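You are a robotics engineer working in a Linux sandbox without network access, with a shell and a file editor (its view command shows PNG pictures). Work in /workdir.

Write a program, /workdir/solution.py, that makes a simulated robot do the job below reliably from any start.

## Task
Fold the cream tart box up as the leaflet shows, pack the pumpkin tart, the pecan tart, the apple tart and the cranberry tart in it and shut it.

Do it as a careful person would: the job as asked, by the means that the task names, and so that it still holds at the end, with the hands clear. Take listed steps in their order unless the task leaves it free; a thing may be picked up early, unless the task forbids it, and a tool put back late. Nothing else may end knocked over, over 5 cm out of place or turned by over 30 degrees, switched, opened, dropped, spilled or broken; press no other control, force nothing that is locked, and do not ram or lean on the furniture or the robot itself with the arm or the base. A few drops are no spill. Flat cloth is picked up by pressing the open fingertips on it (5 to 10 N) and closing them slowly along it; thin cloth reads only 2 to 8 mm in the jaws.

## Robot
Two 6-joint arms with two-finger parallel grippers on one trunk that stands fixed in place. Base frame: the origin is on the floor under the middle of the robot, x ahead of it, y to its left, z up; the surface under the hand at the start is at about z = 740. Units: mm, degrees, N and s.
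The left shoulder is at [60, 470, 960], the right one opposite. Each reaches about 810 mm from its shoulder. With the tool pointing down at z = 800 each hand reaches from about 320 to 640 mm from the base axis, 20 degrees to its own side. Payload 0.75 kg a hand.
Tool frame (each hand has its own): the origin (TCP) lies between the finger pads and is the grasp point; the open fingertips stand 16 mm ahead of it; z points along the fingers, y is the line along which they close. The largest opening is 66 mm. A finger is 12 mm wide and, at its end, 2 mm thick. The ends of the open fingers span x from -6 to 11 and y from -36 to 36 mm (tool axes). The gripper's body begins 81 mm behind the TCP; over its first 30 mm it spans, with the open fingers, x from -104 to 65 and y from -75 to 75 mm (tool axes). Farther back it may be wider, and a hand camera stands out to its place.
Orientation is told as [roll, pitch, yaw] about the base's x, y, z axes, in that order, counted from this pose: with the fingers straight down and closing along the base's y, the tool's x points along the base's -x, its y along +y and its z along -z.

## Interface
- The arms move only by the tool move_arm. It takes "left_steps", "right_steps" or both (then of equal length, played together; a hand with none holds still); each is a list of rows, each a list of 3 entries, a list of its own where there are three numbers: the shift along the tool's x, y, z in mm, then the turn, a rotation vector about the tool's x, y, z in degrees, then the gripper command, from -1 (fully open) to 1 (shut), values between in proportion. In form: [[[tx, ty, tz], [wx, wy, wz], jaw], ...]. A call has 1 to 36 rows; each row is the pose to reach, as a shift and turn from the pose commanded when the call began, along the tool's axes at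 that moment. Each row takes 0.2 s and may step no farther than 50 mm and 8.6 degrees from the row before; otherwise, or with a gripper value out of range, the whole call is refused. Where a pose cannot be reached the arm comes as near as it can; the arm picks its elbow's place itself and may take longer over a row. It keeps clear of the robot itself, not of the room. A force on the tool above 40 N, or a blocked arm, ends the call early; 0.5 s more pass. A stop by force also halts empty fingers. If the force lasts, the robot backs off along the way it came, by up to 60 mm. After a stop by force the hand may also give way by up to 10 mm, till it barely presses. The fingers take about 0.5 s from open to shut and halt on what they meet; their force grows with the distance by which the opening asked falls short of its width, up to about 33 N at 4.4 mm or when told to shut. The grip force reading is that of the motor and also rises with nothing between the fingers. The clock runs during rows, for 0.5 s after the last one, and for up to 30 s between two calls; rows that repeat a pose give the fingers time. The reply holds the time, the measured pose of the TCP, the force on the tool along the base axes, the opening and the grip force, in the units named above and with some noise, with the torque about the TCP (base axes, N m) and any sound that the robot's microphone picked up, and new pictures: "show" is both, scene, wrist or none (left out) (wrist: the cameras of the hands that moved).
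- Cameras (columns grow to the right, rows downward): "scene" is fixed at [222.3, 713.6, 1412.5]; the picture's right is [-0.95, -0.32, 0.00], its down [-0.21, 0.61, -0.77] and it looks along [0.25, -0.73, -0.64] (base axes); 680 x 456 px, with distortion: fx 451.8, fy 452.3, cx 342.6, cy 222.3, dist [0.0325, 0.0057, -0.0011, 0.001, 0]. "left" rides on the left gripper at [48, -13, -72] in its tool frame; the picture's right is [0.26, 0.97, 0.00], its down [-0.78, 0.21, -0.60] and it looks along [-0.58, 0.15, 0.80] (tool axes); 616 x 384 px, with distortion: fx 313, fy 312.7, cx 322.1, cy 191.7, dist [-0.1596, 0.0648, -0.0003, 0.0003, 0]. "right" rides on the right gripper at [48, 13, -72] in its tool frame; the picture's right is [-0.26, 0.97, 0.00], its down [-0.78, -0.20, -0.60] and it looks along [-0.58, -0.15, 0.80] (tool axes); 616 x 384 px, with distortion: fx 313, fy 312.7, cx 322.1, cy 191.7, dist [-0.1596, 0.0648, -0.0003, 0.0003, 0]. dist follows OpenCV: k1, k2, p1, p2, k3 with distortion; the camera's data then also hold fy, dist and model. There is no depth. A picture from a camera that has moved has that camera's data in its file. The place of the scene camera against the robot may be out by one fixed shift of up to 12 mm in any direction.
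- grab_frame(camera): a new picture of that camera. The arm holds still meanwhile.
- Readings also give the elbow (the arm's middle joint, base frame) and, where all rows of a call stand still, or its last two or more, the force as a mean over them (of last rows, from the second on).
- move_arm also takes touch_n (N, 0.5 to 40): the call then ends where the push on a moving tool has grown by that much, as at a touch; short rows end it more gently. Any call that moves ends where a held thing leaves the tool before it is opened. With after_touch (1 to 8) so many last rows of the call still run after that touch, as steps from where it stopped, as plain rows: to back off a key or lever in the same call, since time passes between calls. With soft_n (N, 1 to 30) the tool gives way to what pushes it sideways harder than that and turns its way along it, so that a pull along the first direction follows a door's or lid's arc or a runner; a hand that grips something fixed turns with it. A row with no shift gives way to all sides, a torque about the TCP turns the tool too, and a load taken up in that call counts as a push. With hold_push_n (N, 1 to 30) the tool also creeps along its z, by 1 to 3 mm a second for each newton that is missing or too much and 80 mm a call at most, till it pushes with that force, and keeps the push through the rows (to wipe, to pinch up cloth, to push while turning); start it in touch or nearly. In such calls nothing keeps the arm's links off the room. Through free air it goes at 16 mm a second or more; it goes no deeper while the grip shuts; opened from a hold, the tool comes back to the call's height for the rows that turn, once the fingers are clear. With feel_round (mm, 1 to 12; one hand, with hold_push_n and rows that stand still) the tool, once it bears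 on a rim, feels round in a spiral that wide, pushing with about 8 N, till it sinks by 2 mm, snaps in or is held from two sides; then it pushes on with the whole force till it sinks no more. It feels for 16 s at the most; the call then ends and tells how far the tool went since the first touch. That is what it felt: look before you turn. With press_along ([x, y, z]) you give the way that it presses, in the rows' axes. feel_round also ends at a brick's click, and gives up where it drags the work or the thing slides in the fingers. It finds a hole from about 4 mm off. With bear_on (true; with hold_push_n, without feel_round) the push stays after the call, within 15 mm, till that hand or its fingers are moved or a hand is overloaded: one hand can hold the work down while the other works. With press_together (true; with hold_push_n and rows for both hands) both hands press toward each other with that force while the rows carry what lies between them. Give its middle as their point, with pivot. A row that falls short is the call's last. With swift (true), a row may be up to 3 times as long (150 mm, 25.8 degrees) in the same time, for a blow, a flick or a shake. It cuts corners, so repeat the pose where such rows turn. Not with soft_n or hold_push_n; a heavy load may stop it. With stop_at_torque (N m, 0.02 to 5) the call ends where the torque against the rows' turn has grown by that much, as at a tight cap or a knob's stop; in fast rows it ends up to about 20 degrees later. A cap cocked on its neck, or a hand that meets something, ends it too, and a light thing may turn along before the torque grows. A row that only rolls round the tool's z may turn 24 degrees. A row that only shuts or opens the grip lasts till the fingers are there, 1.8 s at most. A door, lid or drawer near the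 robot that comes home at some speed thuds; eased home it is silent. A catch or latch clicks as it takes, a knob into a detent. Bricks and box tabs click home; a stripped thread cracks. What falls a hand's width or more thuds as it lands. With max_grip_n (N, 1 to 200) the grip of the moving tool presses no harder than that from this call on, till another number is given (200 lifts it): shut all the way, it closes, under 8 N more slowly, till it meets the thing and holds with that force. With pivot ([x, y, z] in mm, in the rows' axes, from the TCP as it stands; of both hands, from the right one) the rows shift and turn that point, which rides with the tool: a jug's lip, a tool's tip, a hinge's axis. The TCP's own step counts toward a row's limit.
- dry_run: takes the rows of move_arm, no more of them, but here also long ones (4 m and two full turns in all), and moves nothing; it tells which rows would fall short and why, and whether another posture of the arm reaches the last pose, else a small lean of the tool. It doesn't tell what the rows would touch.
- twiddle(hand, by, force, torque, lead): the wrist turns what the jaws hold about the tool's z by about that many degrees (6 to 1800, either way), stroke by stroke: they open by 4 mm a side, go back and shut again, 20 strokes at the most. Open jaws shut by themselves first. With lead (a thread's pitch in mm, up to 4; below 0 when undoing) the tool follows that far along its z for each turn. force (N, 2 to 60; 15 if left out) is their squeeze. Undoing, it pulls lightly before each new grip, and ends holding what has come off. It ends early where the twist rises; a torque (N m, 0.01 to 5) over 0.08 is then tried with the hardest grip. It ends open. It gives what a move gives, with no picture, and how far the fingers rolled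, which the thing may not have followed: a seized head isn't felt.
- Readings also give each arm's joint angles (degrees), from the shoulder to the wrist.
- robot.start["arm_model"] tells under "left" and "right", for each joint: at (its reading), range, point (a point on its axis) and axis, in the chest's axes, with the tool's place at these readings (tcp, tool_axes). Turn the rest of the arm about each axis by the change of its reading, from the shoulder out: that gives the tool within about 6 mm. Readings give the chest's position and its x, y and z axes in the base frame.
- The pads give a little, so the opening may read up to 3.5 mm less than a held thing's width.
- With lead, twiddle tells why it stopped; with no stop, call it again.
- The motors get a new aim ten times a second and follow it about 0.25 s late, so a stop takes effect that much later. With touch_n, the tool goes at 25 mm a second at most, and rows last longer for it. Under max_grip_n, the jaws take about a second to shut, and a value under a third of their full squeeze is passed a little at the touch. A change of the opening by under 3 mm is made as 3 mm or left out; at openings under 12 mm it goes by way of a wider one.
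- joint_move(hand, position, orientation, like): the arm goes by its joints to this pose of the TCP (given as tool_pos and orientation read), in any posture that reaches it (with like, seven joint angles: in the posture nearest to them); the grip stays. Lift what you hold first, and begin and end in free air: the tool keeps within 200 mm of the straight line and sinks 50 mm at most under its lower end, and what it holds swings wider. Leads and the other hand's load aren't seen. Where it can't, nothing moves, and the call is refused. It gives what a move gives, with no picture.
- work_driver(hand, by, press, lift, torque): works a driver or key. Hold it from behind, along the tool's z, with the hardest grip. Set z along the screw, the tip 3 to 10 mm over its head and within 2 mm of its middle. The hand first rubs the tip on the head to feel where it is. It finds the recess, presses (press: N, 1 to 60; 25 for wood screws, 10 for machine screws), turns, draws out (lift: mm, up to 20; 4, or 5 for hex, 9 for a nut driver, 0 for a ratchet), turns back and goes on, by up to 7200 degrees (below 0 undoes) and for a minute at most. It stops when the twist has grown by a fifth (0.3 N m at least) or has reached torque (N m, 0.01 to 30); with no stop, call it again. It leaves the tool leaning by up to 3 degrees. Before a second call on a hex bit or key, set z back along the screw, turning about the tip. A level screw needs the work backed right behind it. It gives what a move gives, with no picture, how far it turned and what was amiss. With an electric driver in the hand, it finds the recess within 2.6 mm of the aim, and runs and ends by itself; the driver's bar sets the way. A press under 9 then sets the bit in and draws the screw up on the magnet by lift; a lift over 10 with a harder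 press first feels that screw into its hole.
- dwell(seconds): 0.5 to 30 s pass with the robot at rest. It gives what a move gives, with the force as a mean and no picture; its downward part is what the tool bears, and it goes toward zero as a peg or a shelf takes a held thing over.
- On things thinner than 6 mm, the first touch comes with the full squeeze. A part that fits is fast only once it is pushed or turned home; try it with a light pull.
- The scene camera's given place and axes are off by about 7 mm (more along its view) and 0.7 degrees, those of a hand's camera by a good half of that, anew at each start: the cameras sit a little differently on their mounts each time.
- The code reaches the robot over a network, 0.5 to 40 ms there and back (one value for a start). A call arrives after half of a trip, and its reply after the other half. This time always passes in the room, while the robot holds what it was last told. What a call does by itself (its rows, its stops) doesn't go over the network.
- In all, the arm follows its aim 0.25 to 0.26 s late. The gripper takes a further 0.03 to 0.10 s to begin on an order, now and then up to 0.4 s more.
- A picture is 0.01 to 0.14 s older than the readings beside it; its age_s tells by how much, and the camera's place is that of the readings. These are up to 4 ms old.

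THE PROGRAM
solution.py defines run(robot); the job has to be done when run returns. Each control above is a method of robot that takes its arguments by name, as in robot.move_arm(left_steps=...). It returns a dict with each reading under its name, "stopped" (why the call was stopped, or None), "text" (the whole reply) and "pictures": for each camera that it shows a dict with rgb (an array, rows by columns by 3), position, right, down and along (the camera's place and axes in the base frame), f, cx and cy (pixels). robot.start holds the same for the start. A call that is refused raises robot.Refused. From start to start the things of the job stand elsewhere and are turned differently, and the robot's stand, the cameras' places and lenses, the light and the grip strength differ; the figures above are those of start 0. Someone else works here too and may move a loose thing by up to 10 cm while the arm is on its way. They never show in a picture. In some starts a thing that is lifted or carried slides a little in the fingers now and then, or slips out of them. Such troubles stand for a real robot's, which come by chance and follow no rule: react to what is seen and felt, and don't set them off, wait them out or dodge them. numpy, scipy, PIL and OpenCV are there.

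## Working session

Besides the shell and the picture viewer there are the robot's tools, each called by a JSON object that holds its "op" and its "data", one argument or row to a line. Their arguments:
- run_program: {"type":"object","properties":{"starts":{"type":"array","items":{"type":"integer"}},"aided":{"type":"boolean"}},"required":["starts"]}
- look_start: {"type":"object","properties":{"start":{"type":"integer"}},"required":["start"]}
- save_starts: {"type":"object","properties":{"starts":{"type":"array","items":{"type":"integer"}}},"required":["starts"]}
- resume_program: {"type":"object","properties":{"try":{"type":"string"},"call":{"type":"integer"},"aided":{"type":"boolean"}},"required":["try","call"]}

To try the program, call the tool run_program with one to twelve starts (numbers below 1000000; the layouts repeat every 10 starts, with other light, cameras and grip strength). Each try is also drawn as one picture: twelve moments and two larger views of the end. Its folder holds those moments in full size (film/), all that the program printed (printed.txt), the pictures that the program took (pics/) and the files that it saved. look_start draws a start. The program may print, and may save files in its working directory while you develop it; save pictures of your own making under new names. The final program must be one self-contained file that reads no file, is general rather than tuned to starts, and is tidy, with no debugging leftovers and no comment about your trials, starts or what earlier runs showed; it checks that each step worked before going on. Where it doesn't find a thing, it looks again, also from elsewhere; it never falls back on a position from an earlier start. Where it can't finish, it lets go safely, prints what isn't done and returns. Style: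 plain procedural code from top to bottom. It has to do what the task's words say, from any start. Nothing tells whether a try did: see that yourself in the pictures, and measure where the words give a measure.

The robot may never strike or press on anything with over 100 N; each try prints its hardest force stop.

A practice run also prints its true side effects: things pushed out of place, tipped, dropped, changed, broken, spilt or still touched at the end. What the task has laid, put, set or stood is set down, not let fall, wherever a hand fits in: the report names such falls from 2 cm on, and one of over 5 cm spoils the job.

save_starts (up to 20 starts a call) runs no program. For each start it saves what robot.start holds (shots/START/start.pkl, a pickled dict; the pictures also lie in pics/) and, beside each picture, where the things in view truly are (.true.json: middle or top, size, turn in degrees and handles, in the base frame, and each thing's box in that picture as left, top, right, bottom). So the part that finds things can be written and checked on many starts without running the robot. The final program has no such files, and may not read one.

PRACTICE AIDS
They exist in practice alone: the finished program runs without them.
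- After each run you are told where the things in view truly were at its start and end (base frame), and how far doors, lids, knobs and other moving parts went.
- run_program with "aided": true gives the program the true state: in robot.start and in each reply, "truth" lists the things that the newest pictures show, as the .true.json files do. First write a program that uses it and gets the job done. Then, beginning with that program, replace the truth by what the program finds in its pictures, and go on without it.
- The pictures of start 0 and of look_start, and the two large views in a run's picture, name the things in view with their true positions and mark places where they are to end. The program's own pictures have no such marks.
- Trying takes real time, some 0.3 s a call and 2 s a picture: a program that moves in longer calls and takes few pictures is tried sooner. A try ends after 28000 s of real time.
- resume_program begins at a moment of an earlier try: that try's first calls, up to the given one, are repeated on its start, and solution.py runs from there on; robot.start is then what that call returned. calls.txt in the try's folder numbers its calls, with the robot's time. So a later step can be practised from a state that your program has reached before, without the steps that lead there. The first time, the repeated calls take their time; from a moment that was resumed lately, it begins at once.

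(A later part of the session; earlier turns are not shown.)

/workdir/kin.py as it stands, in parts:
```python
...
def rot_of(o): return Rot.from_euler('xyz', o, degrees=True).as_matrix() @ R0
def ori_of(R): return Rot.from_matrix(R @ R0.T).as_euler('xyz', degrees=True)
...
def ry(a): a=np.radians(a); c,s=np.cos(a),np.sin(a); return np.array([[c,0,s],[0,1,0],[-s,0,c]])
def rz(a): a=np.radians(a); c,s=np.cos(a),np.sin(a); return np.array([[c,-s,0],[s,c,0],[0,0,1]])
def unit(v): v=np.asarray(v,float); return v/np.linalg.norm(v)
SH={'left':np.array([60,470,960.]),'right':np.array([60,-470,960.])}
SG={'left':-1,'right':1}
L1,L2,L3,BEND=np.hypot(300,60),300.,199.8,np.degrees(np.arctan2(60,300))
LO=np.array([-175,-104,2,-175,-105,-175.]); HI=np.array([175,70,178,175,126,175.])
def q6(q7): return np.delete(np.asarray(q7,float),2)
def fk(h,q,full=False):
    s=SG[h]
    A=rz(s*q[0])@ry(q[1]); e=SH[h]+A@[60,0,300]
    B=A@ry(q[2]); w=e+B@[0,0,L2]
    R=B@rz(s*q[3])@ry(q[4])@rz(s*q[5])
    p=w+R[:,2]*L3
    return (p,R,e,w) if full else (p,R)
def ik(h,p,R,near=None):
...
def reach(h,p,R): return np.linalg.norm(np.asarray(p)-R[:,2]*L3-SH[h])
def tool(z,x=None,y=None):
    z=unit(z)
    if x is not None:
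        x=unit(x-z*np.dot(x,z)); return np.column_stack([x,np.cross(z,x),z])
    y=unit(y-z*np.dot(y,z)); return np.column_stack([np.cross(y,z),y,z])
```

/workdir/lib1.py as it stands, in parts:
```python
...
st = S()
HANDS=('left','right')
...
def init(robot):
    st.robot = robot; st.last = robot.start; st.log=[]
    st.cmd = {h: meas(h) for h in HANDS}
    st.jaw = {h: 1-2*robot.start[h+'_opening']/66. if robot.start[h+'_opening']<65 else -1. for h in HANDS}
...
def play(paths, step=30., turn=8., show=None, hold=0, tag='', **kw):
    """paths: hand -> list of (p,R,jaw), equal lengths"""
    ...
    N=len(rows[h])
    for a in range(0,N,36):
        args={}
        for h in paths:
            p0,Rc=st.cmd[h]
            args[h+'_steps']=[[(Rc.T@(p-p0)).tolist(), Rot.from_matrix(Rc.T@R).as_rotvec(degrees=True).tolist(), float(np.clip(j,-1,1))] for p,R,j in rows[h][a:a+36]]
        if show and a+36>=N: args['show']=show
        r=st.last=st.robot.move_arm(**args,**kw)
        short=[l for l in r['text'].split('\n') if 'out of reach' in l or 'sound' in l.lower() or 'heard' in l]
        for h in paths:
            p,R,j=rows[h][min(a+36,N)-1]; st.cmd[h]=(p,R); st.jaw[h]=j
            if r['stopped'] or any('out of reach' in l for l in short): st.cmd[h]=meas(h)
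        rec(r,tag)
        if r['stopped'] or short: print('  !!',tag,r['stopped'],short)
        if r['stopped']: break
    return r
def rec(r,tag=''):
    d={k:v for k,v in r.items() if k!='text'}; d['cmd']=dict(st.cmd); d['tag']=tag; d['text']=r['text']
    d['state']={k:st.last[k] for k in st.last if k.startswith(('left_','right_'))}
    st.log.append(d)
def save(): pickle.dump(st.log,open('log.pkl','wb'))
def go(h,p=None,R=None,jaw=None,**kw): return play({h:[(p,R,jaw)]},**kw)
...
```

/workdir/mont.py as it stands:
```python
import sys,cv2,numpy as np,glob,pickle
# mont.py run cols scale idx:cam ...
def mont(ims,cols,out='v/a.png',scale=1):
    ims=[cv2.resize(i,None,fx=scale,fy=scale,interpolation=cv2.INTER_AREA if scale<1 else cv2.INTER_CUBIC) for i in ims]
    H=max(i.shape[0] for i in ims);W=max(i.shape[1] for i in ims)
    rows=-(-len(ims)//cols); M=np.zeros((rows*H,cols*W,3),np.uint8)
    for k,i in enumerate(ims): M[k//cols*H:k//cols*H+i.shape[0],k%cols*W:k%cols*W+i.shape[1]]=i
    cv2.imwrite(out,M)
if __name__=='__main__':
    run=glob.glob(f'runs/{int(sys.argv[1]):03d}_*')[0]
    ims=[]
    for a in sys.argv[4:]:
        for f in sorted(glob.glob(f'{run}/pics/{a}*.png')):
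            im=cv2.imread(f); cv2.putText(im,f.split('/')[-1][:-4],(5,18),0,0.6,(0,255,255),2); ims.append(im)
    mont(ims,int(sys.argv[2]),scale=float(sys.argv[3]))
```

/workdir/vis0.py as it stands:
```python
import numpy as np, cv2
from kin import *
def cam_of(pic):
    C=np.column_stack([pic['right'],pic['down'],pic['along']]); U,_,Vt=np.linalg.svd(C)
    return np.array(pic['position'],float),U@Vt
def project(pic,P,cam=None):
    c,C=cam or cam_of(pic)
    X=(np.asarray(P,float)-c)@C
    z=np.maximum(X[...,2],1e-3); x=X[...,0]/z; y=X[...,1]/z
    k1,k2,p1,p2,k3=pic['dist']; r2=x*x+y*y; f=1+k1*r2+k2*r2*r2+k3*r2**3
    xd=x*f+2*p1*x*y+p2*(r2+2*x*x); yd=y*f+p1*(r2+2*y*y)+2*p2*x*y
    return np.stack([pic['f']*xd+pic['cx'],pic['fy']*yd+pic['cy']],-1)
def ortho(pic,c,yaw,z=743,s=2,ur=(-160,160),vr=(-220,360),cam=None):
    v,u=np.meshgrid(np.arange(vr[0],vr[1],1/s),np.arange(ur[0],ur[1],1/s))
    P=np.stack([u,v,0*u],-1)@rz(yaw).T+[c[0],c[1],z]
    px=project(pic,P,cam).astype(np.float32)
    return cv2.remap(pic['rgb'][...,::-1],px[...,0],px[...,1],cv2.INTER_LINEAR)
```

```bash
cd /workdir; cat runs/007_start0/out.txt | cut -c1-200; python3 -c "
import cv2,pickle,numpy as np
from mont import mont
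from vis0 import *
L=pickle.load(open('runs/007_start0/log.pkl','rb'))
ims=[]
for d in L:
  if d['tag']=='grip':
    pic=d['pictures']['scene']; q=q6(d['left_joint angles'])+[-.3,.5,-.6,-.2,-2,5.4]; p,R=fk('left',q); p=p+[-11.5,0,-.5]
    c=(cam_of(pic)[0]-p)@R
    # rectify on the tool plane (x or y = 0) that faces the camera
    a,z=np.meshgrid(np.arange(-130,130,.5),np.arange(-230,40,.5),indexing='ij')
    P=np.stack([0*a,a,z] if abs(c[0])>abs(c[1]) else [a,0*a,z],-1)@R.T+p
    px=project(pic,P).astype(np.float32); im=cv2.remap((255*(pic['rgb'][...,::-1]/255.)**.6).astype(np.uint8),px[...,0],px[...,1],cv2.INTER_CUBIC)
    for k in range(-200,40,50): cv2.line(im,(2*(k+230),0),(2*(k+230),520),(0,255,255))
    for k in range(-100,130,50): cv2.line(im,(0,2*(k+130)),(540,2*(k+130)),(0,255,255))
    cv2.putText(im,str(c.round()),(5,20),0,.6,(0,0,255),2); ims.append(im)
mont([ims[i] for i in (0,2,4,1,3,5)],3)"
```

```text
[ 387.85800047  445.16869745 1156.69698146] [  32.77811413  -35.04447186  141.17985445 -102.41587765   53.38475696
  160.50279812]
[  32.77811413  -35.04447186  141.17985445 -102.41587765   53.38475696
 -109.49720188]
[  32.77811413  -35.04447186  141.17985445 -102.41587765   53.38475696
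  160.50279812]
[  32.77811413  -35.04447186  141.17985445 -102.41587765   53.38475696
   70.50279812]
```

View /workdir/v/a.png

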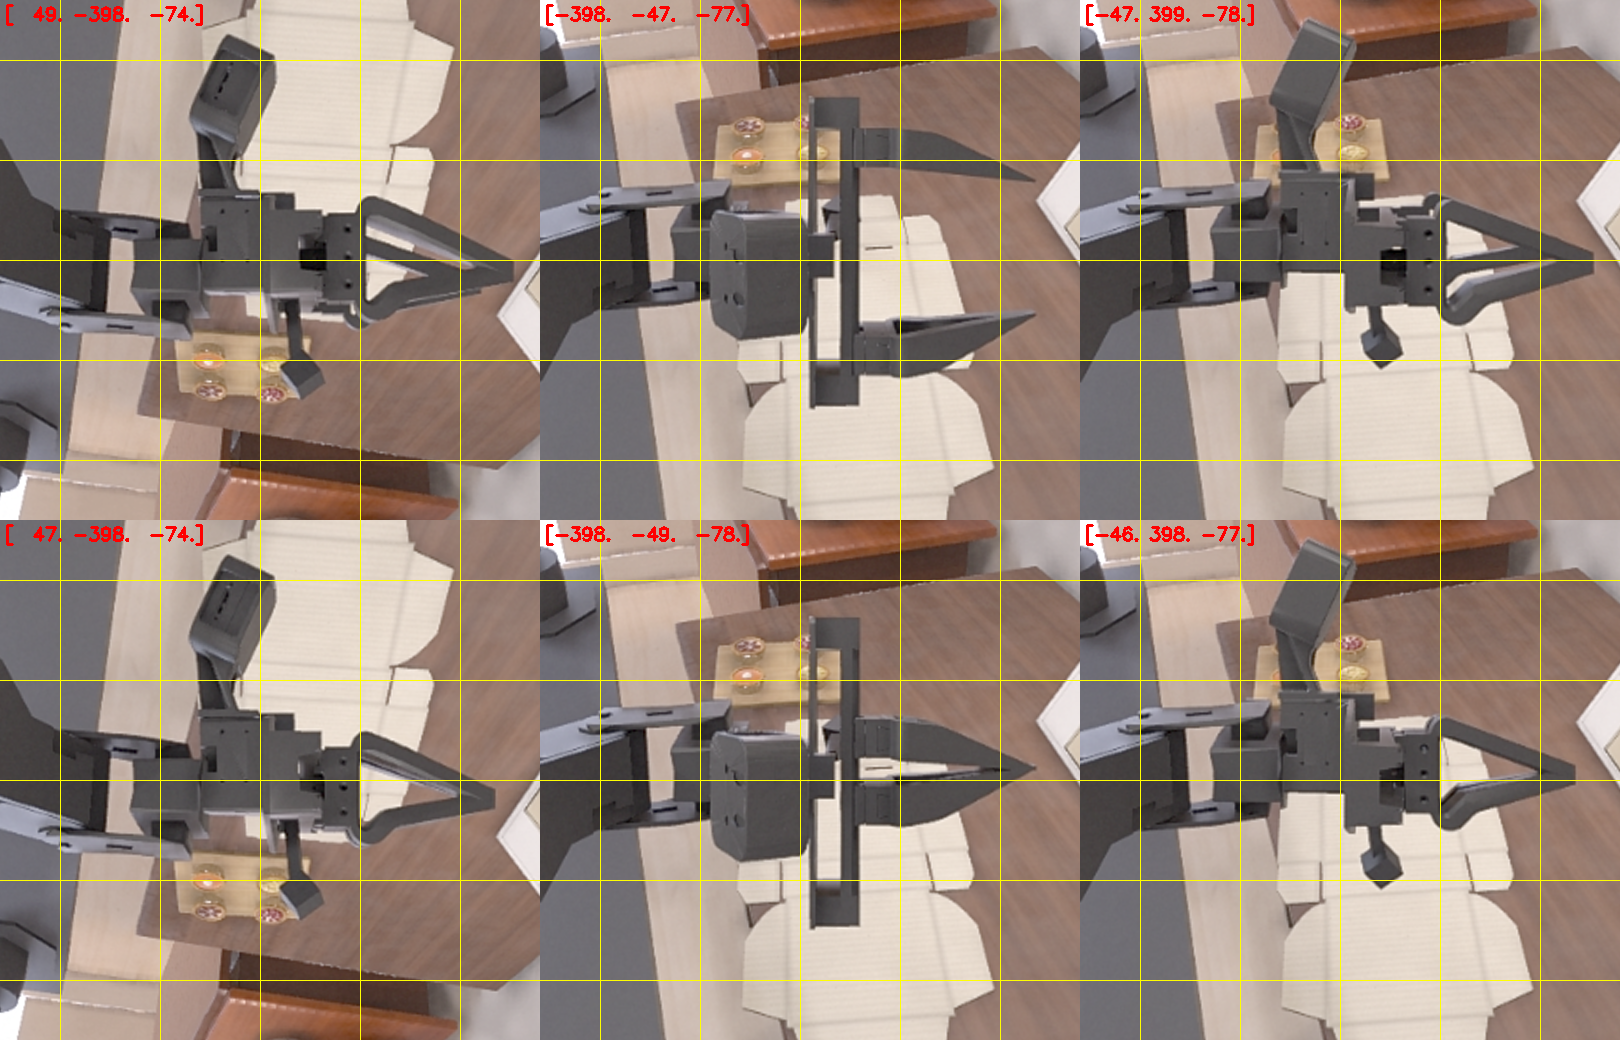

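```bash
cd /workdir; cat > solution.py <<'EOF'
import sys; sys.path.insert(0,'/workdir')
from lib1 import *
def run(robot):
    sys.stdout=open('out.txt','w')
    init(robot); rec(robot.start,'start')
    rng=np.random.default_rng(0)
    home={'left':(np.array([400,170,850.]),tool([.3,-.5,-1],x=np.array([-1.,0,0]))),'right':(np.array([400,-130,850.]),tool([.3,.5,-1],x=np.array([-1.,0,0])))}
    for h in HANDS:
        p,R=home[h]
        r=st.last=robot.joint_move(hand=h,position=p.tolist(),orientation=ori_of(R).tolist()); st.cmd[h]=(p,R); rec(r,'jm'); print(r['text'])
    q={h:ik(h,*home[h]) for h in HANDS}; q0=dict(q)
    for k in range(70):
        s=[.4,1,3][k%3] if k>=30 else 3
        for h in HANDS: q[h]=q0[h]+(q[h]-q0[h])*(.5 if s==3 else 1)+rng.uniform(-1,1,6)*s*[1,.7,.7,2,2,2]
        play({h:[fk(h,q[h])+(None,)] for h in HANDS},step=15,tag='id')
    play({h:[home[h]+(1,)] for h in HANDS},hold=3,tag='x')
    go('left',[400,130,790],tag='x');go('right',[420,-20,790],tag='x')
    for z in list(range(780,730,-3))+list(range(732,790,4)):
        play({'left':[([400,130,z],None,None)],'right':[([420,-20,z],None,None)]},hold=2,tag='press')
    save()
EOF
```

```text
(no output)
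```

{"op": "run_program", "data": {
  "starts": [0]
}}

```text
start 0: the program ran to its end; ended at 114 s after 107 calls; force stops 4, the hardest at 42 N; side effects: none; picture: runs/008_start0/film.png
truly, at the start (base frame, mm): cream tart box middle [425.0, 19.0, 741.0], turned 13.0 degrees; pumpkin tart middle [360.0, -273.0, 762.0], turned -77.0 degrees; cream tart box inside top [424.0, 21.0, 743.0], turned 13.0 degrees; pecan tart middle [379.0, -356.0, 762.0], turned -37.0 degrees; apple tart middle [454.0, -252.0, 762.0], turned 3.0 degrees; cranberry tart middle [472.0, -335.0, 762.0], turned 43.0 degrees; cream tart box left side middle [321.0, -5.0, 741.0], turned to 0.0 degrees (shut 90.0, open 0.0); cream tart box left front ear middle [345.0, -110.0, 741.0], turned to -0.0 degrees (shut 90.0, open 0.0); cream tart box left back ear middle [296.0, 99.0, 741.0], turned to 0.0 degrees (shut 90.0, open 0.0); cream tart box front wall middle [449.0, -85.0, 741.0], turned to -0.0 degrees (shut 90.0, open 0.0); cream tart box back wall middle [400.0, 124.0, 741.0], turned to -0.0 degrees (shut 90.0, open 0.0); cream tart box wall top middle [456.0, -113.0, 741.0], turned to -0.0 degrees (shut 90.0, open 0.0); cream tart box inner wall middle [463.0, -141.0, 741.0], turned to -0.0 degrees (shut 90.0, open 0.0); cream tart box left lid wing middle [282.0, 204.0, 741.0], turned to 0.0 degrees (shut 90.0, open 0.0); serving board middle [416.0, -304.0, 746.0], turned -77.0 degrees; cream tart box right side middle [529.0, 44.0, 741.0], turned to -0.0 degrees (shut 90.0, open 0.0)
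truly, at the end (base frame, mm): cream tart box middle [424.0, 22.0, 742.0], turned 14.0 degrees; pumpkin tart middle [360.0, -273.0, 762.0], turned -77.0 degrees; cream tart box inside top [424.0, 24.0, 743.0], turned 14.0 degrees; pecan tart middle [379.0, -356.0, 762.0], turned -37.0 degrees; apple tart middle [454.0, -252.0, 762.0], turned 3.0 degrees; cranberry tart middle [472.0, -335.0, 762.0], turned 43.0 degrees; cream tart box back wall middle [399.0, 127.0, 742.0], turned to -0.0 degrees (shut 90.0, open 0.0); cream tart box front wall middle [449.0, -82.0, 742.0], turned to 0.0 degrees (shut 90.0, open 0.0); cream tart box lid middle [375.0, 226.0, 741.0], turned to 0.0 degrees (shut 90.0, open 0.0); cream tart box left side middle [320.0, -3.0, 742.0], turned to 0.0 degrees (shut 90.0, open 0.0); cream tart box wall top middle [456.0, -110.0, 742.0], turned to -0.0 degrees (shut 90.0, open 0.0); cream tart box left back ear middle [295.0, 101.0, 742.0], turned to 0.0 degrees (shut 90.0, open 0.0); cream tart box right back ear middle [503.0, 151.0, 742.0], turned to 0.0 degrees (shut 90.0, open 0.0); cream tart box left front ear middle [345.0, -107.0, 742.0], turned to 0.0 degrees (shut 90.0, open 0.0); cream tart box inner wall middle [463.0, -138.0, 742.0], turned to -0.0 degrees (shut 90.0, open 0.0); cream tart box right side middle [528.0, 48.0, 742.0], turned to 0.0 degrees (shut 90.0, open 0.0)
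truly, parts that move: cream tart box left side turns from 90 (shut) to 0 (open) degrees: 0 at the start, 0 to 0 on the way, 0 at the end; cream tart box left front ear turns from 90 (shut) to 0 (open) degrees: -0 at the start, -0 to -0 on the way, 0 at the end; cream tart box left back ear turns from 90 (shut) to 0 (open) degrees: 0 at the start, 0 to 0 on the way, 0 at the end; cream tart box front wall turns from 90 (shut) to 0 (open) degrees: -0 at the start, -0 to -0 on the way, 0 at the end; cream tart box back wall turns from 90 (shut) to 0 (open) degrees: -0 at the start, -0 to -0 on the way, -0 at the end; cream tart box wall top turns from 90 (shut) to 0 (open) degrees: -0 at the start, -0 to -0 on the way, -0 at the end; cream tart box inner wall turns from 90 (shut) to 0 (open) degrees: -0 at the start, -0 to -0 on the way, -0 at the end; cream tart box left lid wing turns from 90 (shut) to 0 (open) degrees: 0 at the start, 0 to 0 on the way, 0 at the end
```

```bash
cd /workdir; cat > t2.py <<'EOF'
import pickle,glob,numpy as np,sys
from lib1 import *
np.set_printoptions(suppress=True,precision=2,linewidth=170)
run=sorted(glob.glob('runs/*'))[-1]; print(run); print(open(run+'/out.txt').read()[:700])
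L=pickle.load(open(run+'/log.pkl','rb'))
for h in HANDS:
    D=[d for d in L if d['tag']=='id']
    Q=np.array([q6(d[h+'_joint angles']) for d in D]); C=np.array([ik(h,*d['cmd'][h]) for d in D])
    dQ=np.diff(Q,axis=0); E=(Q-C)[1:]
    for j in range(6):
        up=dQ[:,j]>.25; dn=dQ[:,j]<-.25; stl=~up&~dn
        print(h,j,'up %.2f+-%.2f dn %.2f+-%.2f'%(E[up,j].mean(),E[up,j].std(),E[dn,j].mean(),E[dn,j].std()),'still',stl.sum(),E[stl,j].min().round(2),E[stl,j].max().round(2))
for d in L:
    if d['tag']=='press': print(d['cmd']['left'][0][2],*[(np.array(d[h+'_tool_pos'])-d['cmd'][h][0],d[h+'_force']) for h in HANDS])
EOF
python3 t2.py | sed 's/array//g'
```

```text
runs/008_start0
time_s: 2.1
left_tool_pos: [395.7, 171.5, 837.3]
left_orientation: [-26.0, -12.1, 6.5]
left_force: [3.9, -1.6, -2.6]
left_wrist_torque: [0.02, 0.08, -0.04]
left_opening: 66.0
left_finger_force: 0.0
left_joint angles: [36.8, 18.1, 0.0, 117.3, 32.1, 21.1, 12.7]
left_elbow: [180.0, 380.0, 1226.9]
right_tool_pos: [339.0, -305.5, 1048.7]
right_orientation: [-0.6, 0.6, 0.2]
right_force: [0.4, 0.2, 0.3]
right_wrist_torque: [0.02, 0.03, -0.04]
right_opening: 66.0
right_finger_force: 0.0
right_joint angles: [30.6, -6.2, 0.0, 99.2, -0.2, 87.7, 30.4]
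right_elbow: [83.0, -456.0, 1264.9]
chest position: [-0.1, 0.2, 960.0]
chest axes: [[1.0, 0.0, 0.0], [0.0, 1.0, 0.0], [0.0, 0.0, 1.0]]
time_s: 4.2
left_to
left 0 up -0.13+-0.09 dn 0.12+-0.10 still 25 -0.4 0.37
left 1 up 0.37+-0.11 dn 1.78+-0.09 still 42 0.24 1.99
left 2 up -0.14+-0.12 dn 0.60+-0.14 still 35 -0.51 0.86
left 3 up -0.17+-0.50 dn -0.15+-0.35 still 9 -0.2 0.56
left 4 up -0.10+-0.16 dn 0.43+-0.23 still 12 -0.22 0.78
left 5 up 0.02+-0.53 dn 0.16+-0.49 still 13 -0.53 0.82
right 0 up -0.15+-0.09 dn 0.01+-0.12 still 24 -0.29 0.24
right 1 up 0.38+-0.07 dn 1.82+-0.12 still 47 0.25 1.98
right 2 up -0.11+-0.15 dn 0.64+-0.15 still 35 -0.17 0.83
right 3 up -0.03+-0.38 dn 0.17+-0.47 still 6 -0.61 0.4
right 4 up -0.04+-0.19 dn 0.49+-0.18 still 10 -0.46 0.69
right 5 up -0.17+-0.56 dn -0.04+-0.42 still 7 -0.44 0.64
780.0 (([-4.5,  2.1, -4.7]), [-1.0, 1.2, 2.2]) (([-4.8, -6.2, -6.9]), [-2.0, -1.8, 2.1])
777.0 (([-4.8,  2.5, -5.3]), [-2.1, 1.8, 2.0]) (([-4.8, -6.2, -7.9]), [-1.9, -2.8, 2.0])
774.0 (([-4.7,  2.3, -5.7]), [-1.4, 1.1, 2.0]) (([-4.6, -5.8, -8.8]), [-2.4, -2.9, 1.8])
771.0 (([-4.8,  1.9, -5.5]), [-0.6, 1.7, 2.8]) (([-4.4, -5.3, -7.9]), [-2.5, -3.1, 2.0])
768.0 (([-5. ,  2.1, -4.9]), [-2.3, 0.7, 2.2]) (([-4.4, -5.5, -8.1]), [-2.2, -2.6, 1.3])
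765.0 (([-5. ,  2. , -4.7]), [-1.3, 0.9, 2.1]) (([-4.2, -5.6, -7.2]), [-1.5, -1.8, 1.8])
762.0 (([-4.6,  1.7, -2.7]), [-3.7, 2.8, 6.5]) (([-4.1, -5.5, -7.5]), [-1.3, -1.8, 1.2])
759.0 (([-3.6,  0.5, -0.1]), [-6.9, 6.9, 14.2]) (([-3.3, -5.3, -5.3]), [-2.0, -3.5, 4.0])
756.0 (([-3. ,  0.1,  3.3]), [-8.5, 8.8, 18.5]) (([-2.3, -3.7, -2.6]), [-3.7, -4.3, 8.8])
753.0 (([-2.2, -0.5,  6.2]), [-10.4, 11.0, 22.9]) (([-1.4, -3.2,  0.5]), [-4.9, -7.5, 11.8])
750.0 (([-1.3, -1.6,  9.3]), [-13.6, 13.7, 27.7]) (([-0.2, -1.8,  3.1]), [-6.3, -9.2, 14.8])
747.0 (([-0.3, -2.6, 12.4]), [-14.4, 15.0, 30.2]) (([ 0.5, -0.7,  6.2]), [-7.8, -10.9, 18.5])
761.3 (([0., 0., 0.]), [0.5, -1.0, -0.8]) (([0., 0., 0.]), [-2.4, -0.6, 4.0])
741.0 (([ 4.1, -7.3, 20.3]), [-11.2, 9.6, 25.6]) (([ 3.7,  1.6, 12.2]), [-4.7, -7.1, 11.4])
738.0 (([ 4.9, -7.7, 23.3]), [-14.0, 14.3, 33.2]) (([ 4.7,  2.5, 15. ]), [-6.2, -8.7, 14.6])
761.7 (([0., 0., 0.]), [-0.4, 0.7, 6.2]) (([0., 0., 0.]), [-1.9, -2.5, 5.4])
763.5 (([0., 0., 0.]), [-1.1, 1.6, 5.2]) (([0., 0., 0.]), [-1.5, -2.1, 4.2])
764.4 (([0., 0., 0.]), [-2.4, 2.1, 6.7]) (([0., 0., 0.]), [-3.1, -3.5, 4.8])
736.0 (([15.1, -8.7, 28.3]), [-8.2, 9.1, 30.8]) (([ 8.4,  7.3, 16.6]), [0.1, -1.3, 12.5])
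740.0 (([14.9, -8.8, 24.3]), [-3.7, 6.2, 25.9]) (([ 8.3,  7.1, 12.7]), [3.2, 4.2, 5.4])
744.0 (([14.3, -8.8, 20.5]), [4.1, -3.4, 12.6]) (([7.4, 5.8, 9. ]), [3.6, 4.2, 2.7])
748.0 (([13.3, -8.4, 16.6]), [6.0, -5.2, 8.0]) (([5.3, 4.1, 5. ]), [2.8, 3.6, 0.5])
752.0 (([10.9, -7.1, 12.6]), [5.5, -5.3, 5.8]) (([3.2, 2.4, 1. ]), [3.3, 2.7, 0.3])
756.0 (([ 8. , -5.1,  8.7]), [4.3, -4.7, 4.1]) (([ 1.8,  1.1, -2.8]), [3.1, 2.9, -1.4])
760.0 (([ 5.2, -2.7,  4.8]), [3.2, -3.2, 2.1]) (([-0.2, -1. , -6.7]), [2.8, 2.9, -2.9])
764.0 (([ 3. , -0.6,  1. ]), [3.4, -2.6, -0.5]) (([ -1.2,  -2.1, -10. ]), [2.4, 2.9, -3.5])
768.0 (([ 1.2,  1. , -2.9]), [2.4, -1.7, -2.1]) (([ -1.3,  -2.3, -10.4]), [1.7, 2.8, -2.9])
772.0 (([-0.3,  1.5, -6.2]), [1.2, -1.0, -4.1]) (([-1.2, -1.6, -9. ]), [2.8, 2.9, -3.8])
776.0 (([ 0. ,  1.3, -6.4]), [2.7, -0.9, -3.5]) (([-1.3, -2.1, -9. ]), [2.8, 3.8, -4.2])
780.0 (([-0.1,  1.1, -5.7]), [2.0, -2.0, -4.9]) (([ -1.4,  -2. , -10.1]), [2.8, 3.2, -3.6])
784.0 (([-0.1,  0.9, -6.1]), [2.3, -1.8, -3.8]) (([-1.5, -1.9, -9.3]), [2.9, 2.5, -4.2])
788.0 (([-0.5,  1.3, -6.3]), [2.8, -2.2, -4.0]) (([ -1.4,  -2.1, -10.4]), [1.9, 2.9, -3.2])
```

{"op": "save_starts", "data": {
  "starts": [10,11,12,13,14,15,16,17,18,19,20,21,22,23,24,25,26,27,28,29]
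}}

```text
shots/10: start.pkl, pics/000_scene.true.json, pics/000_right.true.json, pics/000_left.true.json
shots/11: start.pkl, pics/000_scene.true.json, pics/000_right.true.json, pics/000_left.true.json
shots/12: start.pkl, pics/000_scene.true.json, pics/000_right.true.json, pics/000_left.true.json
shots/13: start.pkl, pics/000_scene.true.json, pics/000_right.true.json, pics/000_left.true.json
shots/14: start.pkl, pics/000_scene.true.json, pics/000_right.true.json, pics/000_left.true.json
shots/15: start.pkl, pics/000_scene.true.json, pics/000_right.true.json, pics/000_left.true.json
shots/16: start.pkl, pics/000_scene.true.json, pics/000_right.true.json, pics/000_left.true.json
shots/17: start.pkl, pics/000_scene.true.json, pics/000_right.true.json, pics/000_left.true.json
shots/18: start.pkl, pics/000_scene.true.json, pics/000_right.true.json, pics/000_left.true.json
shots/19: start.pkl, pics/000_scene.true.json, pics/000_right.true.json, pics/000_left.true.json
shots/20: start.pkl, pics/000_scene.true.json, pics/000_right.true.json, pics/000_left.true.json
shots/21: start.pkl, pics/000_scene.true.json, pics/000_right.true.json, pics/000_left.true.json
shots/22: start.pkl, pics/000_scene.true.json, pics/000_right.true.json, pics/000_left.true.json
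shots/23: start.pkl, pics/000_scene.true.json, pics/000_right.true.json, pics/000_left.true.json
shots/24: start.pkl, pics/000_scene.true.json, pics/000_right.true.json, pics/000_left.true.json
shots/25: start.pkl, pics/000_scene.true.json, pics/000_right.true.json, pics/000_left.true.json
shots/26: start.pkl, pics/000_scene.true.json, pics/000_right.true.json, pics/000_left.true.json
shots/27: start.pkl, pics/000_scene.true.json, pics/000_right.true.json, pics/000_left.true.json
shots/28: start.pkl, pics/000_scene.true.json, pics/000_right.true.json, pics/000_left.true.json
shots/29: start.pkl, pics/000_scene.true.json, pics/000_right.true.json, pics/000_left.true.json
```

```bash
cd /workdir; cat > fit3.py <<'EOF'
import cv2,pickle,numpy as np,json
from mont import mont
from vis0 import *
from scipy.optimize import least_squares
from scipy.ndimage import map_coordinates
np.set_printoptions(suppress=True,precision=2,linewidth=170)
for i in range(30):
    t=[t for c in ('scene','left') for t in json.load(open(f'shots/{i}/pics/000_{c}.true.json'))['things'] if t['name']=='cream tart box'][0]
    print(i,t['centre'][:2],t['yaw'],end=' | ')
print()
# finger polyline (y>0 finger): ridge far, outer tip corner, inner tip corner +x, inner tip corner -x, inner edge far
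F=np.array([[20,50,-24],[5.5,35,16],[5.5,33,16],[-5.5,33,16],[-19,36,-24.]])
SEG=[(0,1,14),(2,3,6),(3,4,14)]
def pts(F):
    P=[];D=[]
    for sg in (1,-1):
        for a,b,n in SEG:
            t=np.linspace(.15,.85,n)[:,None]; P.append((F[a]+(F[b]-F[a])*t)*[1,sg,1]); D.append(np.tile(unit(F[b]-F[a])*[1,sg,1],(n,1)))
    return np.vstack(P),np.vstack(D)
V=[]
for i in range(30):
  s=pickle.load(open(f'shots/{i}/start.pkl','rb'))
  for h in ('left','right'):
    pic=s['pictures'][h]; R=rot_of(s[h+'_orientation']); p=np.array(s[h+'_tool_pos']); c,C=cam_of(pic)
    V.append((h,pic,R.T@(c-p),R.T@C,np.log(cv2.GaussianBlur(pic['rgb'][...,0].astype(np.float32),(0,0),.7)+25)))
NOM={h:(np.mean([v[2] for v in V if v[0]==h],0),Rot.from_matrix([v[3] for v in V if v[0]==h]).mean().as_matrix()) for h in ('left','right')}
print(NOM, np.std([v[2] for v in V if v[0]=='left'],0))
def cam(v,x): return NOM[v[0]][0]+x[:3],Rot.from_rotvec(x[3:],degrees=True).as_matrix()@NOM[v[0]][1]
def measure(v,x,F,R):
    P,D=pts(F); p=project(v[1],P,cam(v,x)); t=project(v[1],P+D,cam(v,x))-p; t/=np.linalg.norm(t,axis=1)[:,None]
    n=np.c_[t[:,1],-t[:,0]]*np.where(P[:,1]>0,-1,1)[:,None]
    s=np.arange(-R,R+.01,.25); Q=p[:,None]+n[:,None]*s[:,None]
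    g=map_coordinates(v[4],[Q[...,1],Q[...,0]],order=1,mode='nearest'); gl=np.exp(g)
    gr=g[:,8:]-g[:,:-8]; i=gr.argmax(1); ok=gr.max(1)>.15
    g2=gl[:,8:]-gl[:,:-8]; near=np.abs(np.arange(g2.shape[1])-i[:,None])<=6; i=np.where(near,g2,-1e9).argmax(1)
    return ok,p+n*s[i+4][:,None],n
X=np.zeros((len(V),6))
for R in (30,16,8,4,3):
    M=[measure(v,x,F,R) for v,x in zip(V,X)]
    for rep in range(4):
        P=pts(F)[0]
        for k,(v,(ok,e,n)) in enumerate(zip(V,M)):
            X[k]=least_squares(lambda x:np.r_[((project(v[1],P[ok],cam(v,x))-e[ok])*n[ok]).sum(1),x[:3]*.1,x[3:]*1],X[k],loss='soft_l1',f_scale=R/8,max_nfev=8).x
        if R>16: break
        X-=X.mean(0)*[1,0,1,0,1,0]
        F0=F.copy()
        def f(z):
            Fn=z.reshape(-1,3); P=pts(Fn)[0]
            return np.concatenate([((project(v[1],P[ok],cam(v,x))-e[ok])*n[ok]).sum(1) for v,x,(ok,e,n) in zip(V,X,M)]+[(Fn-F0).ravel()*2,(Fn[[0,4],2]+24)*50,(Fn[[1,2,3],2]-Fn[2,2])*50,[(Fn[2,1]-Fn[3,1])*50]])
        r=least_squares(f,F.ravel(),loss='soft_l1',f_scale=R/8,max_nfev=8); F=r.x.reshape(-1,3)
    print(R,np.median(np.abs(r.fun)),F.round(2).tolist())
print(X.std(0),X[0::2].mean(0),X[1::2].mean(0)); print(X[:4], V[0][2]-NOM['left'][0],V[1][2]-NOM['right'][0])
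ims=[]
for v,x in list(zip(V,X))[:4]:
    im=(255*(v[1]['rgb'][...,::-1]/255.)**.6).astype(np.uint8).copy()
    for q in project(v[1],pts(F)[0],cam(v,x)): cv2.circle(im,tuple(q.round().astype(int)),1,(0,0,255),-1)
    ims.append(im)
mont(ims,2)
EOF
time python3 fit3.py
```

```text
0 [425.0, 19.0] 13.0 | 1 [472.0, 46.0] -2.0 | 2 [482.0, 13.0] 14.0 | 3 [424.0, 103.0] 24.0 | 4 [465.0, 39.0] 0.0 | 5 [314.0, 139.0] 15.0 | 6 [419.0, 138.0] 62.0 | 7 [403.0, 24.0] -10.0 | 8 [424.0, 154.0] 67.0 | 9 [448.0, 55.0] 19.0 | 10 [425.0, 19.0] 13.0 | 11 [472.0, 46.0] -2.0 | 12 [482.0, 13.0] 14.0 | 13 [424.0, 103.0] 24.0 | 14 [465.0, 39.0] 0.0 | 15 [314.0, 139.0] 15.0 | 16 [419.0, 138.0] 62.0 | 17 [403.0, 24.0] -10.0 | 18 [424.0, 155.0] 68.0 | 19 [448.0, 56.0] 19.0 | 20 [425.0, 19.0] 13.0 | 21 [472.0, 46.0] -2.0 | 22 [482.0, 13.0] 14.0 | 23 [424.0, 103.0] 24.0 | 24 [465.0, 39.0] 0.0 | 25 [314.0, 139.0] 15.0 | 26 [419.0, 138.0] 62.0 | 27 [403.0, 24.0] -10.0 | 28 [424.0, 154.0] 67.0 | 29 [448.0, 56.0] 19.0 | 
{'left': (array([ 48.39, -12.77, -73.23]), array([[ 0.26, -0.78, -0.58],
       [ 0.97,  0.21,  0.15],
       [ 0.  , -0.6 ,  0.8 ]])), 'right': (array([ 48.23,  12.91, -73.22]), array([[-0.26, -0.78, -0.58],
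       [ 0.97, -0.21, -0.15],
       [ 0.  , -0.6 ,  0.8 ]]))} [0.23 0.26 0.15]Traceback (most recent call last):
  File "/workdir/fit3.py", line 51, in <module>
    print(R,np.median(np.abs(r.fun)),F.round(2).tolist())
                             ^
NameError: name 'r' is not defined. Did you mean: 'R'?

real	0m1.664s
user	0m1.266s
sys	0m0.321s
```

View /workdir/v/a.png

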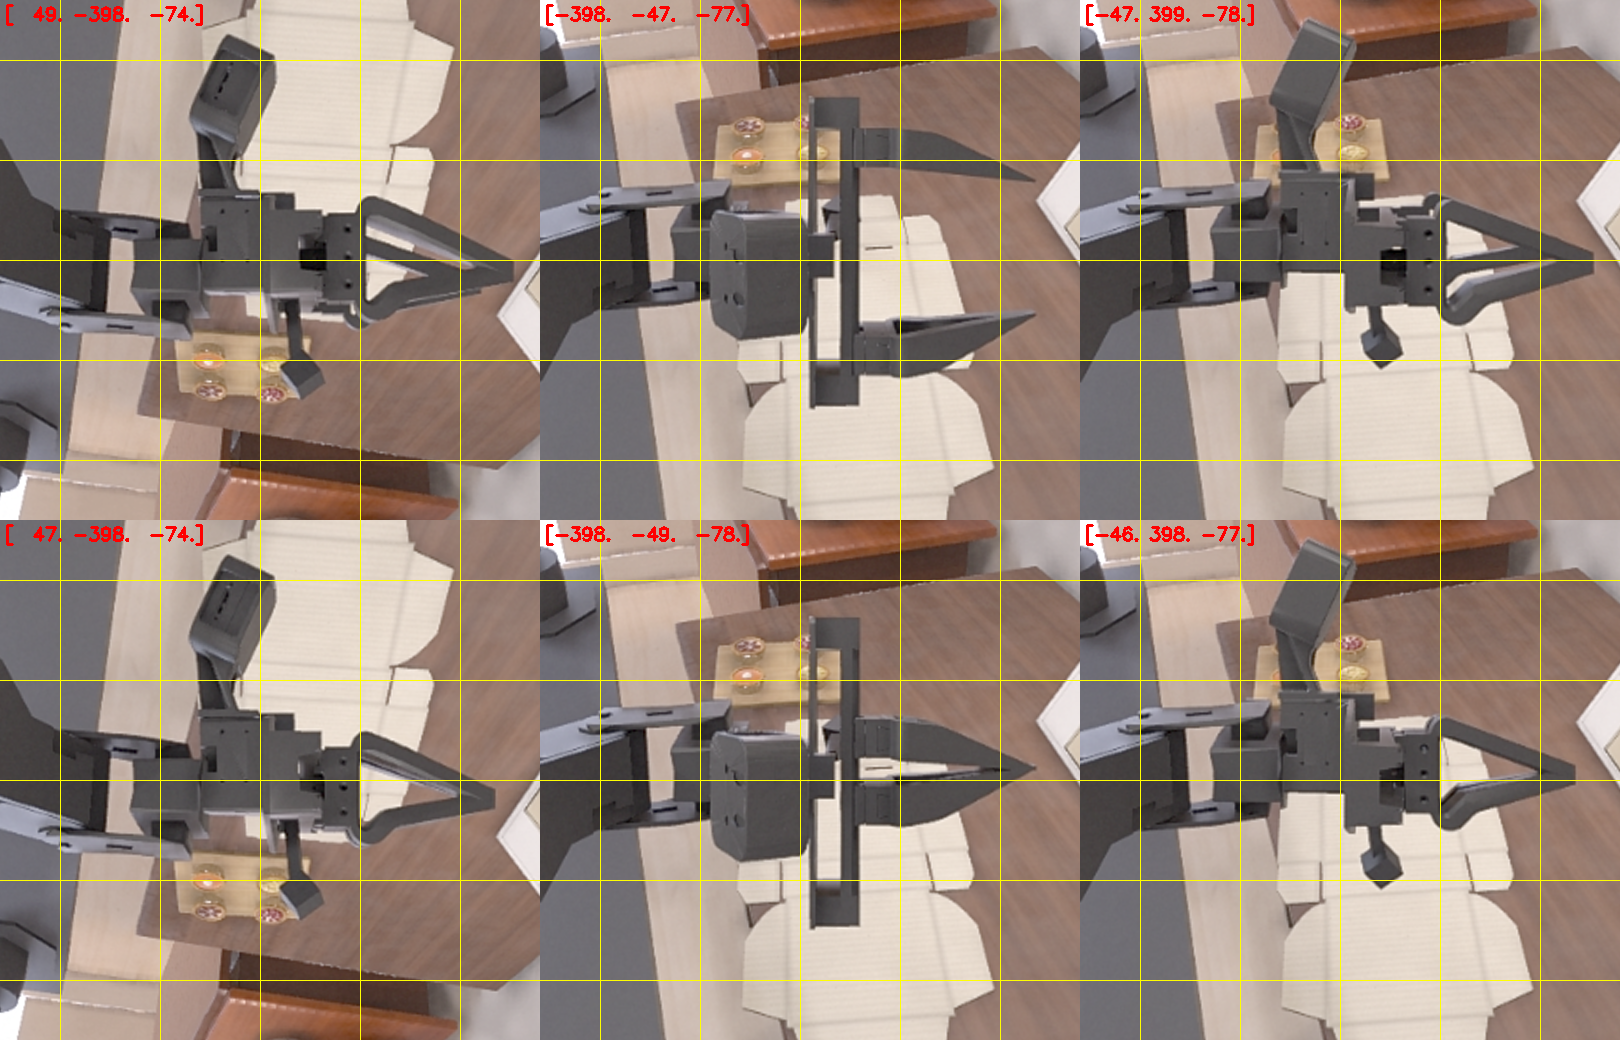

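```bash
cd /workdir; sed -i 's/^    print(R,np.median/    if R<=16: print(R,np.median/; s/^    print(i,t\[.centre.*/    pass/; s/^print(NOM.*//' fit3.py; time python3 fit3.py
```

```text
16 0.38812511533445176 [[16.9, 48.5, -24.0], [6.88, 36.15, 17.02], [7.69, 33.11, 17.02], [-2.67, 33.12, 17.02], [-14.77, 35.98, -24.0]]
8 0.19441613364878502 [[16.74, 49.56, -24.0], [7.04, 34.9, 17.73], [7.93, 33.18, 17.73], [-3.04, 33.17, 17.73], [-15.07, 35.92, -24.0]]
4 0.17742080912729452 [[16.7, 49.83, -24.0], [7.1, 34.82, 17.73], [7.96, 33.15, 17.73], [-2.93, 33.14, 17.73], [-15.09, 35.95, -24.0]]
3 0.18869702232700597 [[16.63, 50.02, -24.0], [7.16, 34.82, 17.64], [8.02, 33.12, 17.64], [-2.86, 33.11, 17.64], [-15.17, 35.98, -24.0]]
[3.8  4.25 8.64 0.89 1.04 1.99] [-0.96 -0.19  2.61  0.45 -0.2   0.14] [ 0.96 -1.94 -2.61 -0.28  0.2  -0.57]
[[-4.23  1.24  7.6   0.69 -0.15 -0.16]
 [ 0.8  -1.72  0.27 -0.38 -0.37  0.18]
 [-3.65  0.79  1.13  0.27 -0.5   0.19]
 [-2.37  3.58  2.7  -0.37 -0.72 -0.13]] [-0.12 -0.23  0.13] [ 0.52  0.04 -0.09]
real	0m8.513s
user	0m11.959s
sys	0m0.188s
```

```bash
cd /workdir; cat > lib2.py <<'EOF'
import numpy as np, cv2, time, json, pickle, os, sys
from kin import *
from vis0 import *
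np.set_printoptions(suppress=True,precision=1,linewidth=170)
class S: pass
st = S()
HANDS=('left','right')
CAL={'left':(np.array([-0.3,0.51,-0.59,-0.22,-1.99,5.39]),np.array([-11.48,-0.34,-0.51])),
     'right':(np.array([0.21,0,-0.21,0.17,-2.29,4.14]),np.array([-7.45,-1.01,0.22]))}
FR=np.array([.12,.70,.37,.1,.27,.1])
def frames(h,q):
    s=SG[h]; A0=rz(s*q[0]); A=A0@ry(q[1]); e=SH[h]+A@[60,0,300]; B=A@ry(q[2]); w=e+B@[0,0,L2]
    B2=B@rz(s*q[3]); B3=B2@ry(q[4]); R=B3@rz(s*q[5])
    ax=np.array([[0,0,s],A0[:,1],A0[:,1],s*B[:,2],B2[:,1],s*R[:,2]]); pt=np.array([SH[h],SH[h],e,w,w,w])
    return ax,pt,e,w,R
def grav(h,q):
    ax,pt,e,w,R=frames(h,q); g=np.array([0,0,-9.81e-3])
    ms=[((SH[h]+e)/2+(e-SH[h])*.15,.8,2),((e+w)/2,.75,3),(w+R@[-8,0,80],.8,6)]
    return np.array([sum(np.dot(ax[j],np.cross(c-pt[j],m*g)) for c,m,k in ms if j<k) for j in range(6)])
def sag(h,q): return np.array([0,1.09,.25,0,.2,0])+st.bias[h]
def qmeas(h,r=None):
    r=r or st.last; q=q6(r[h+'_joint angles']); return q
def true(h,r=None):
    p,R=fk(h,qmeas(h,r)+CAL[h][0]); return p+CAL[h][1],R
def qof(h,p,R,near=None):
    q=ik(h,np.asarray(p)-CAL[h][1],R,near); 
    return None if q is None else q-CAL[h][0]
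def init(robot,state=None):
    sys.stdout=open('out.txt','w',buffering=1)
    st.robot=robot; st.last=robot.start; st.log=[]; st.ncall=0
    st.bias={h:np.zeros(6) for h in HANDS}; st.s={h:np.zeros(6) for h in HANDS}
    st.des={h:true(h) for h in HANDS}; st.qd={h:qmeas(h) for h in HANDS}
    st.cmd={h:fk(h,qmeas(h)-sag(h,0)) for h in HANDS}
    st.jaw={h:-1. for h in HANDS}; st.box=(np.array([425,19.3,740.]),13.2)
    if state:
        run,n=state; d=[d for d in pickle.load(open(f'/workdir/runs/{run}/log.pkl','rb')) if d['n']==n][-1]
        for k,v in d['st'].items(): setattr(st,k,v)
        st.ncall=n
    rec(robot.start,'start')
def sync(h,p,R):
    q=qof(h,p,R); s=np.sign(q-qmeas(h)); pc,Rc=fk(h,q-sag(h,q)+FR*s)
    r=st.last=st.robot.joint_move(hand=h,position=pc.tolist(),orientation=ori_of(Rc).tolist()); st.ncall+=1
    st.cmd[h]=(pc,Rc); st.des[h]=(np.array(p,float),R); st.qd[h]=q; st.s[h]=s; rec(r,'sync')
def ang(Ra,Rb): return np.degrees(Rot.from_matrix(Ra.T@Rb).magnitude())
def lerp(a,b,t):
    return (a[0]+(b[0]-a[0])*t, a[1]@Rot.from_rotvec(Rot.from_matrix(a[1].T@b[1]).as_rotvec()*t).as_matrix(), a[2]+(b[2]-a[2])*t)
def play(paths, step=25., turn=6., show=None, hold=0, tag='', **kw):
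    cur={h:st.des[h]+(st.jaw[h],) for h in paths}
    rows={h:[] for h in paths}
    for i in range(len(next(iter(paths.values())))):
        nxt={}
        for h in paths:
            p,R,j=paths[h][i]
            nxt[h]=(cur[h][0] if p is None else np.array(p,float), cur[h][1] if R is None else R, cur[h][2] if j is None else j)
        n=max(1,*[int(np.ceil(max(np.linalg.norm(nxt[h][0]-cur[h][0])/step, ang(nxt[h][1],cur[h][1])/turn)-1e-6)) for h in paths])
        for h in paths: rows[h]+= [lerp(cur[h],nxt[h],k/n) for k in range(1,n+1)]
        cur=nxt
    cmds={}
    for h in paths:
        rows[h]+=[rows[h][-1]]*hold; cmds[h]=[]; qp=st.qd[h]; s=st.s[h]
        for p,R,j in rows[h]:
            q=qof(h,p,R,qp)
            if q is None or (q<LO).any() or (q>HI).any(): raise RuntimeError(f'unreachable {tag} {h} {p} {reach(h,p,R)} {q}')
            s=np.clip(s+(q-qp)/.15,-1,1); qp=q
            cmds[h].append(fk(h,q-sag(h,q)+FR*s)+(j,q,s))
    N=len(rows[h])
    for a in range(0,N,36):
        args={}
        for h in paths:
            p0,Rc=st.cmd[h]
            args[h+'_steps']=[[(Rc.T@(p-p0)).tolist(), Rot.from_matrix(Rc.T@R).as_rotvec(degrees=True).tolist(), float(np.clip(j,-1,1))] for p,R,j,q,s in cmds[h][a:a+36]]
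        if show and a+36>=N: args['show']=show
        r=st.last=st.robot.move_arm(**args,**kw); st.ncall+=1
        short=[l for l in r['text'].split('\n') if 'out of reach' in l or 'sound' in l.lower() or 'heard' in l]
        for h in paths:
            k=min(a+36,N)-1; p,R,j,q,s=cmds[h][k]; st.cmd[h]=(p,R); st.jaw[h]=j; st.qd[h]=q; st.s[h]=s; st.des[h]=rows[h][k][:2]
            if r['stopped'] or any('out of reach' in l for l in short): st.cmd[h]=fk(h,qmeas(h)-sag(h,0)); st.des[h]=true(h); st.qd[h]=qmeas(h); st.s[h]=0*s
        rec(r,tag)
        if r['stopped'] or short: print('  !!',tag,r['stopped'],short)
        if r['stopped']: break
    return r
def rec(r,tag=''):
    import copy
    d=dict(r); d['tag']=tag; d['n']=st.ncall
    d['st']=copy.deepcopy({k:getattr(st,k) for k in ('cmd','des','qd','s','jaw','bias','box')})
    d['state']={k:st.last[k] for k in st.last if k.startswith(('left_','right_'))}
    st.log.append(d)
def save(): pickle.dump(st.log,open('log.pkl','wb'))
def go(h,p=None,R=None,jaw=None,**kw): return play({h:[(p,R,jaw)]},**kw)
def grab(c,tag=''):
    r=st.robot.grab_frame(camera=c); st.ncall+=1; rec(r,tag); return r
def B(*p): return st.box[0]+rz(st.box[1])@np.array(p if len(p)==3 else p[0],float)
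def D(*p): return rz(st.box[1])@np.array(p if len(p)==3 else p[0],float)
def inB(P): return (np.asarray(P)-st.box[0])@rz(st.box[1])
def jaw_of(w): return 1-2*w/66.
def at(P,R,local,jaw=None): return (np.asarray(P)-R@np.asarray(local,float),R,jaw)
def lowtip(R,y):
    """tool-frame corner of the finger at y that is lowest"""
    c=[np.array([x,y+np.sign(y)*dy,16.]) for x in (-3,8) for dy in (0,2)] if y else [np.array([x,dy,16.]) for x in (-3,8) for dy in (-2,2)]
    return min(c,key=lambda c:(R@c)[2])
def angles(r=None):
    r=r or st.last; t=r.get('truth') or []
    sh=lambda n:''.join(w[0] for w in n.split()[3:]).upper()
    b=[x for x in t if x['name']=='cream tart box']
    return ' '.join(sorted(f"{sh(x['name'])}={x['now']:.0f}" for x in t if 'now' in x and abs(x['now'])>.6))+(f" box {b[0]['centre']} y{b[0]['yaw']:.0f} t{b[0]['tilt']}" if b else '')
def rep(h,local,tag=''):
    p,R=true(h); pd,Rd=st.des[h]
    print(st.ncall,tag,h[0],'tip',inB(p+R@local),'err',D(0,0,0)+(p+R@local-pd-Rd@local)@rz(st.box[1]),'F',np.array(st.last[h+'_force'])@rz(st.box[1]),'o',st.last[h+'_opening'],angles())
def boxtruth():
    b=[x for x in st.last['truth'] if x['name']=='cream tart box'][0]
    st.box=(np.array(b['centre'][:2]+[740.]),b['yaw'])
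def guard(f):
    def run(robot):
        try: f(robot)
        except Exception:
            import traceback; traceback.print_exc(file=sys.stdout)
        save()
    return run
EOF
cat > solution.py <<'EOF'
import sys; sys.path.insert(0,'/workdir')
from lib2 import *
@guard
def run(robot):
    init(robot)
    Rr=tool(D(.3,.6,-.75),x=D(0,-1,0)); hr=lowtip(Rr,0)
    sync('left',*at(B(-60,100,120),tool(D(0,-.6,-.8),x=D(0,1,0)),[0,0,16])[:2])
    sync('right',*at(B(0,-50,80),Rr,hr)[:2])
    play({'right':[at(B(0,-50,15),Rr,hr,1)]},hold=2); rep('right',hr,'above')
    play({'right':[at(B(0,-50,-5),Rr,hr,1)]},step=4,hold=2); rep('right',hr,'hold')
    z=D(np.sin(np.radians(25)),-.6,-.68)
    R=tool(z,y=D(-1,0,0)); print('x axis',R[:,0]); c=lowtip(R,33); c[1]=33
    play({'left':[at(B(-142,45,40),R,c,-1)]}); rep('left',c)
    play({'left':[at(B(-142,45,8),R,c,-1)]},step=8,show='both'); rep('left',c)
    play({'left':[at(B(-142,45,-1),R,c,-1)]},step=3,hold=2); rep('left',c,'down')
    for u in (-136,-132,-128):
        play({'left':[at(B(u,45,0),R,c)]},step=2,hold=2); rep('left',c,'in')
    for a in (5,10,20,30,45,60,75,90):
        r=46.5 if a<20 else 42
        play({'left':[at(B(-81.5-r*np.cos(np.radians(a)),45,r*np.sin(np.radians(a))),R,c)]},step=3,hold=2,show='both' if a in(10,90) else None); rep('left',c,f'arc {a}')
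    for top in (90,110,130,150):
        path=[at(B(-81.5-42*np.cos(np.radians(a)),45,42*np.sin(np.radians(a))+(3 if a>90 else 0)),R,c) for a in range(50,top+1,10)]
        play({'left':path},step=8,hold=2); rep('left',c,f'over {top}')
        play({'left':path[::-1]},step=8,hold=2); rep('left',c,f'back')
        st.last=robot.dwell(seconds=5); st.ncall+=1; rep('left',c,'dwell')
    play({'left':[at(B(-130,45,90),R,c)]},show='both'); rep('left',c,'end'); rep('right',hr)
EOF
```

```text
(no output)
```

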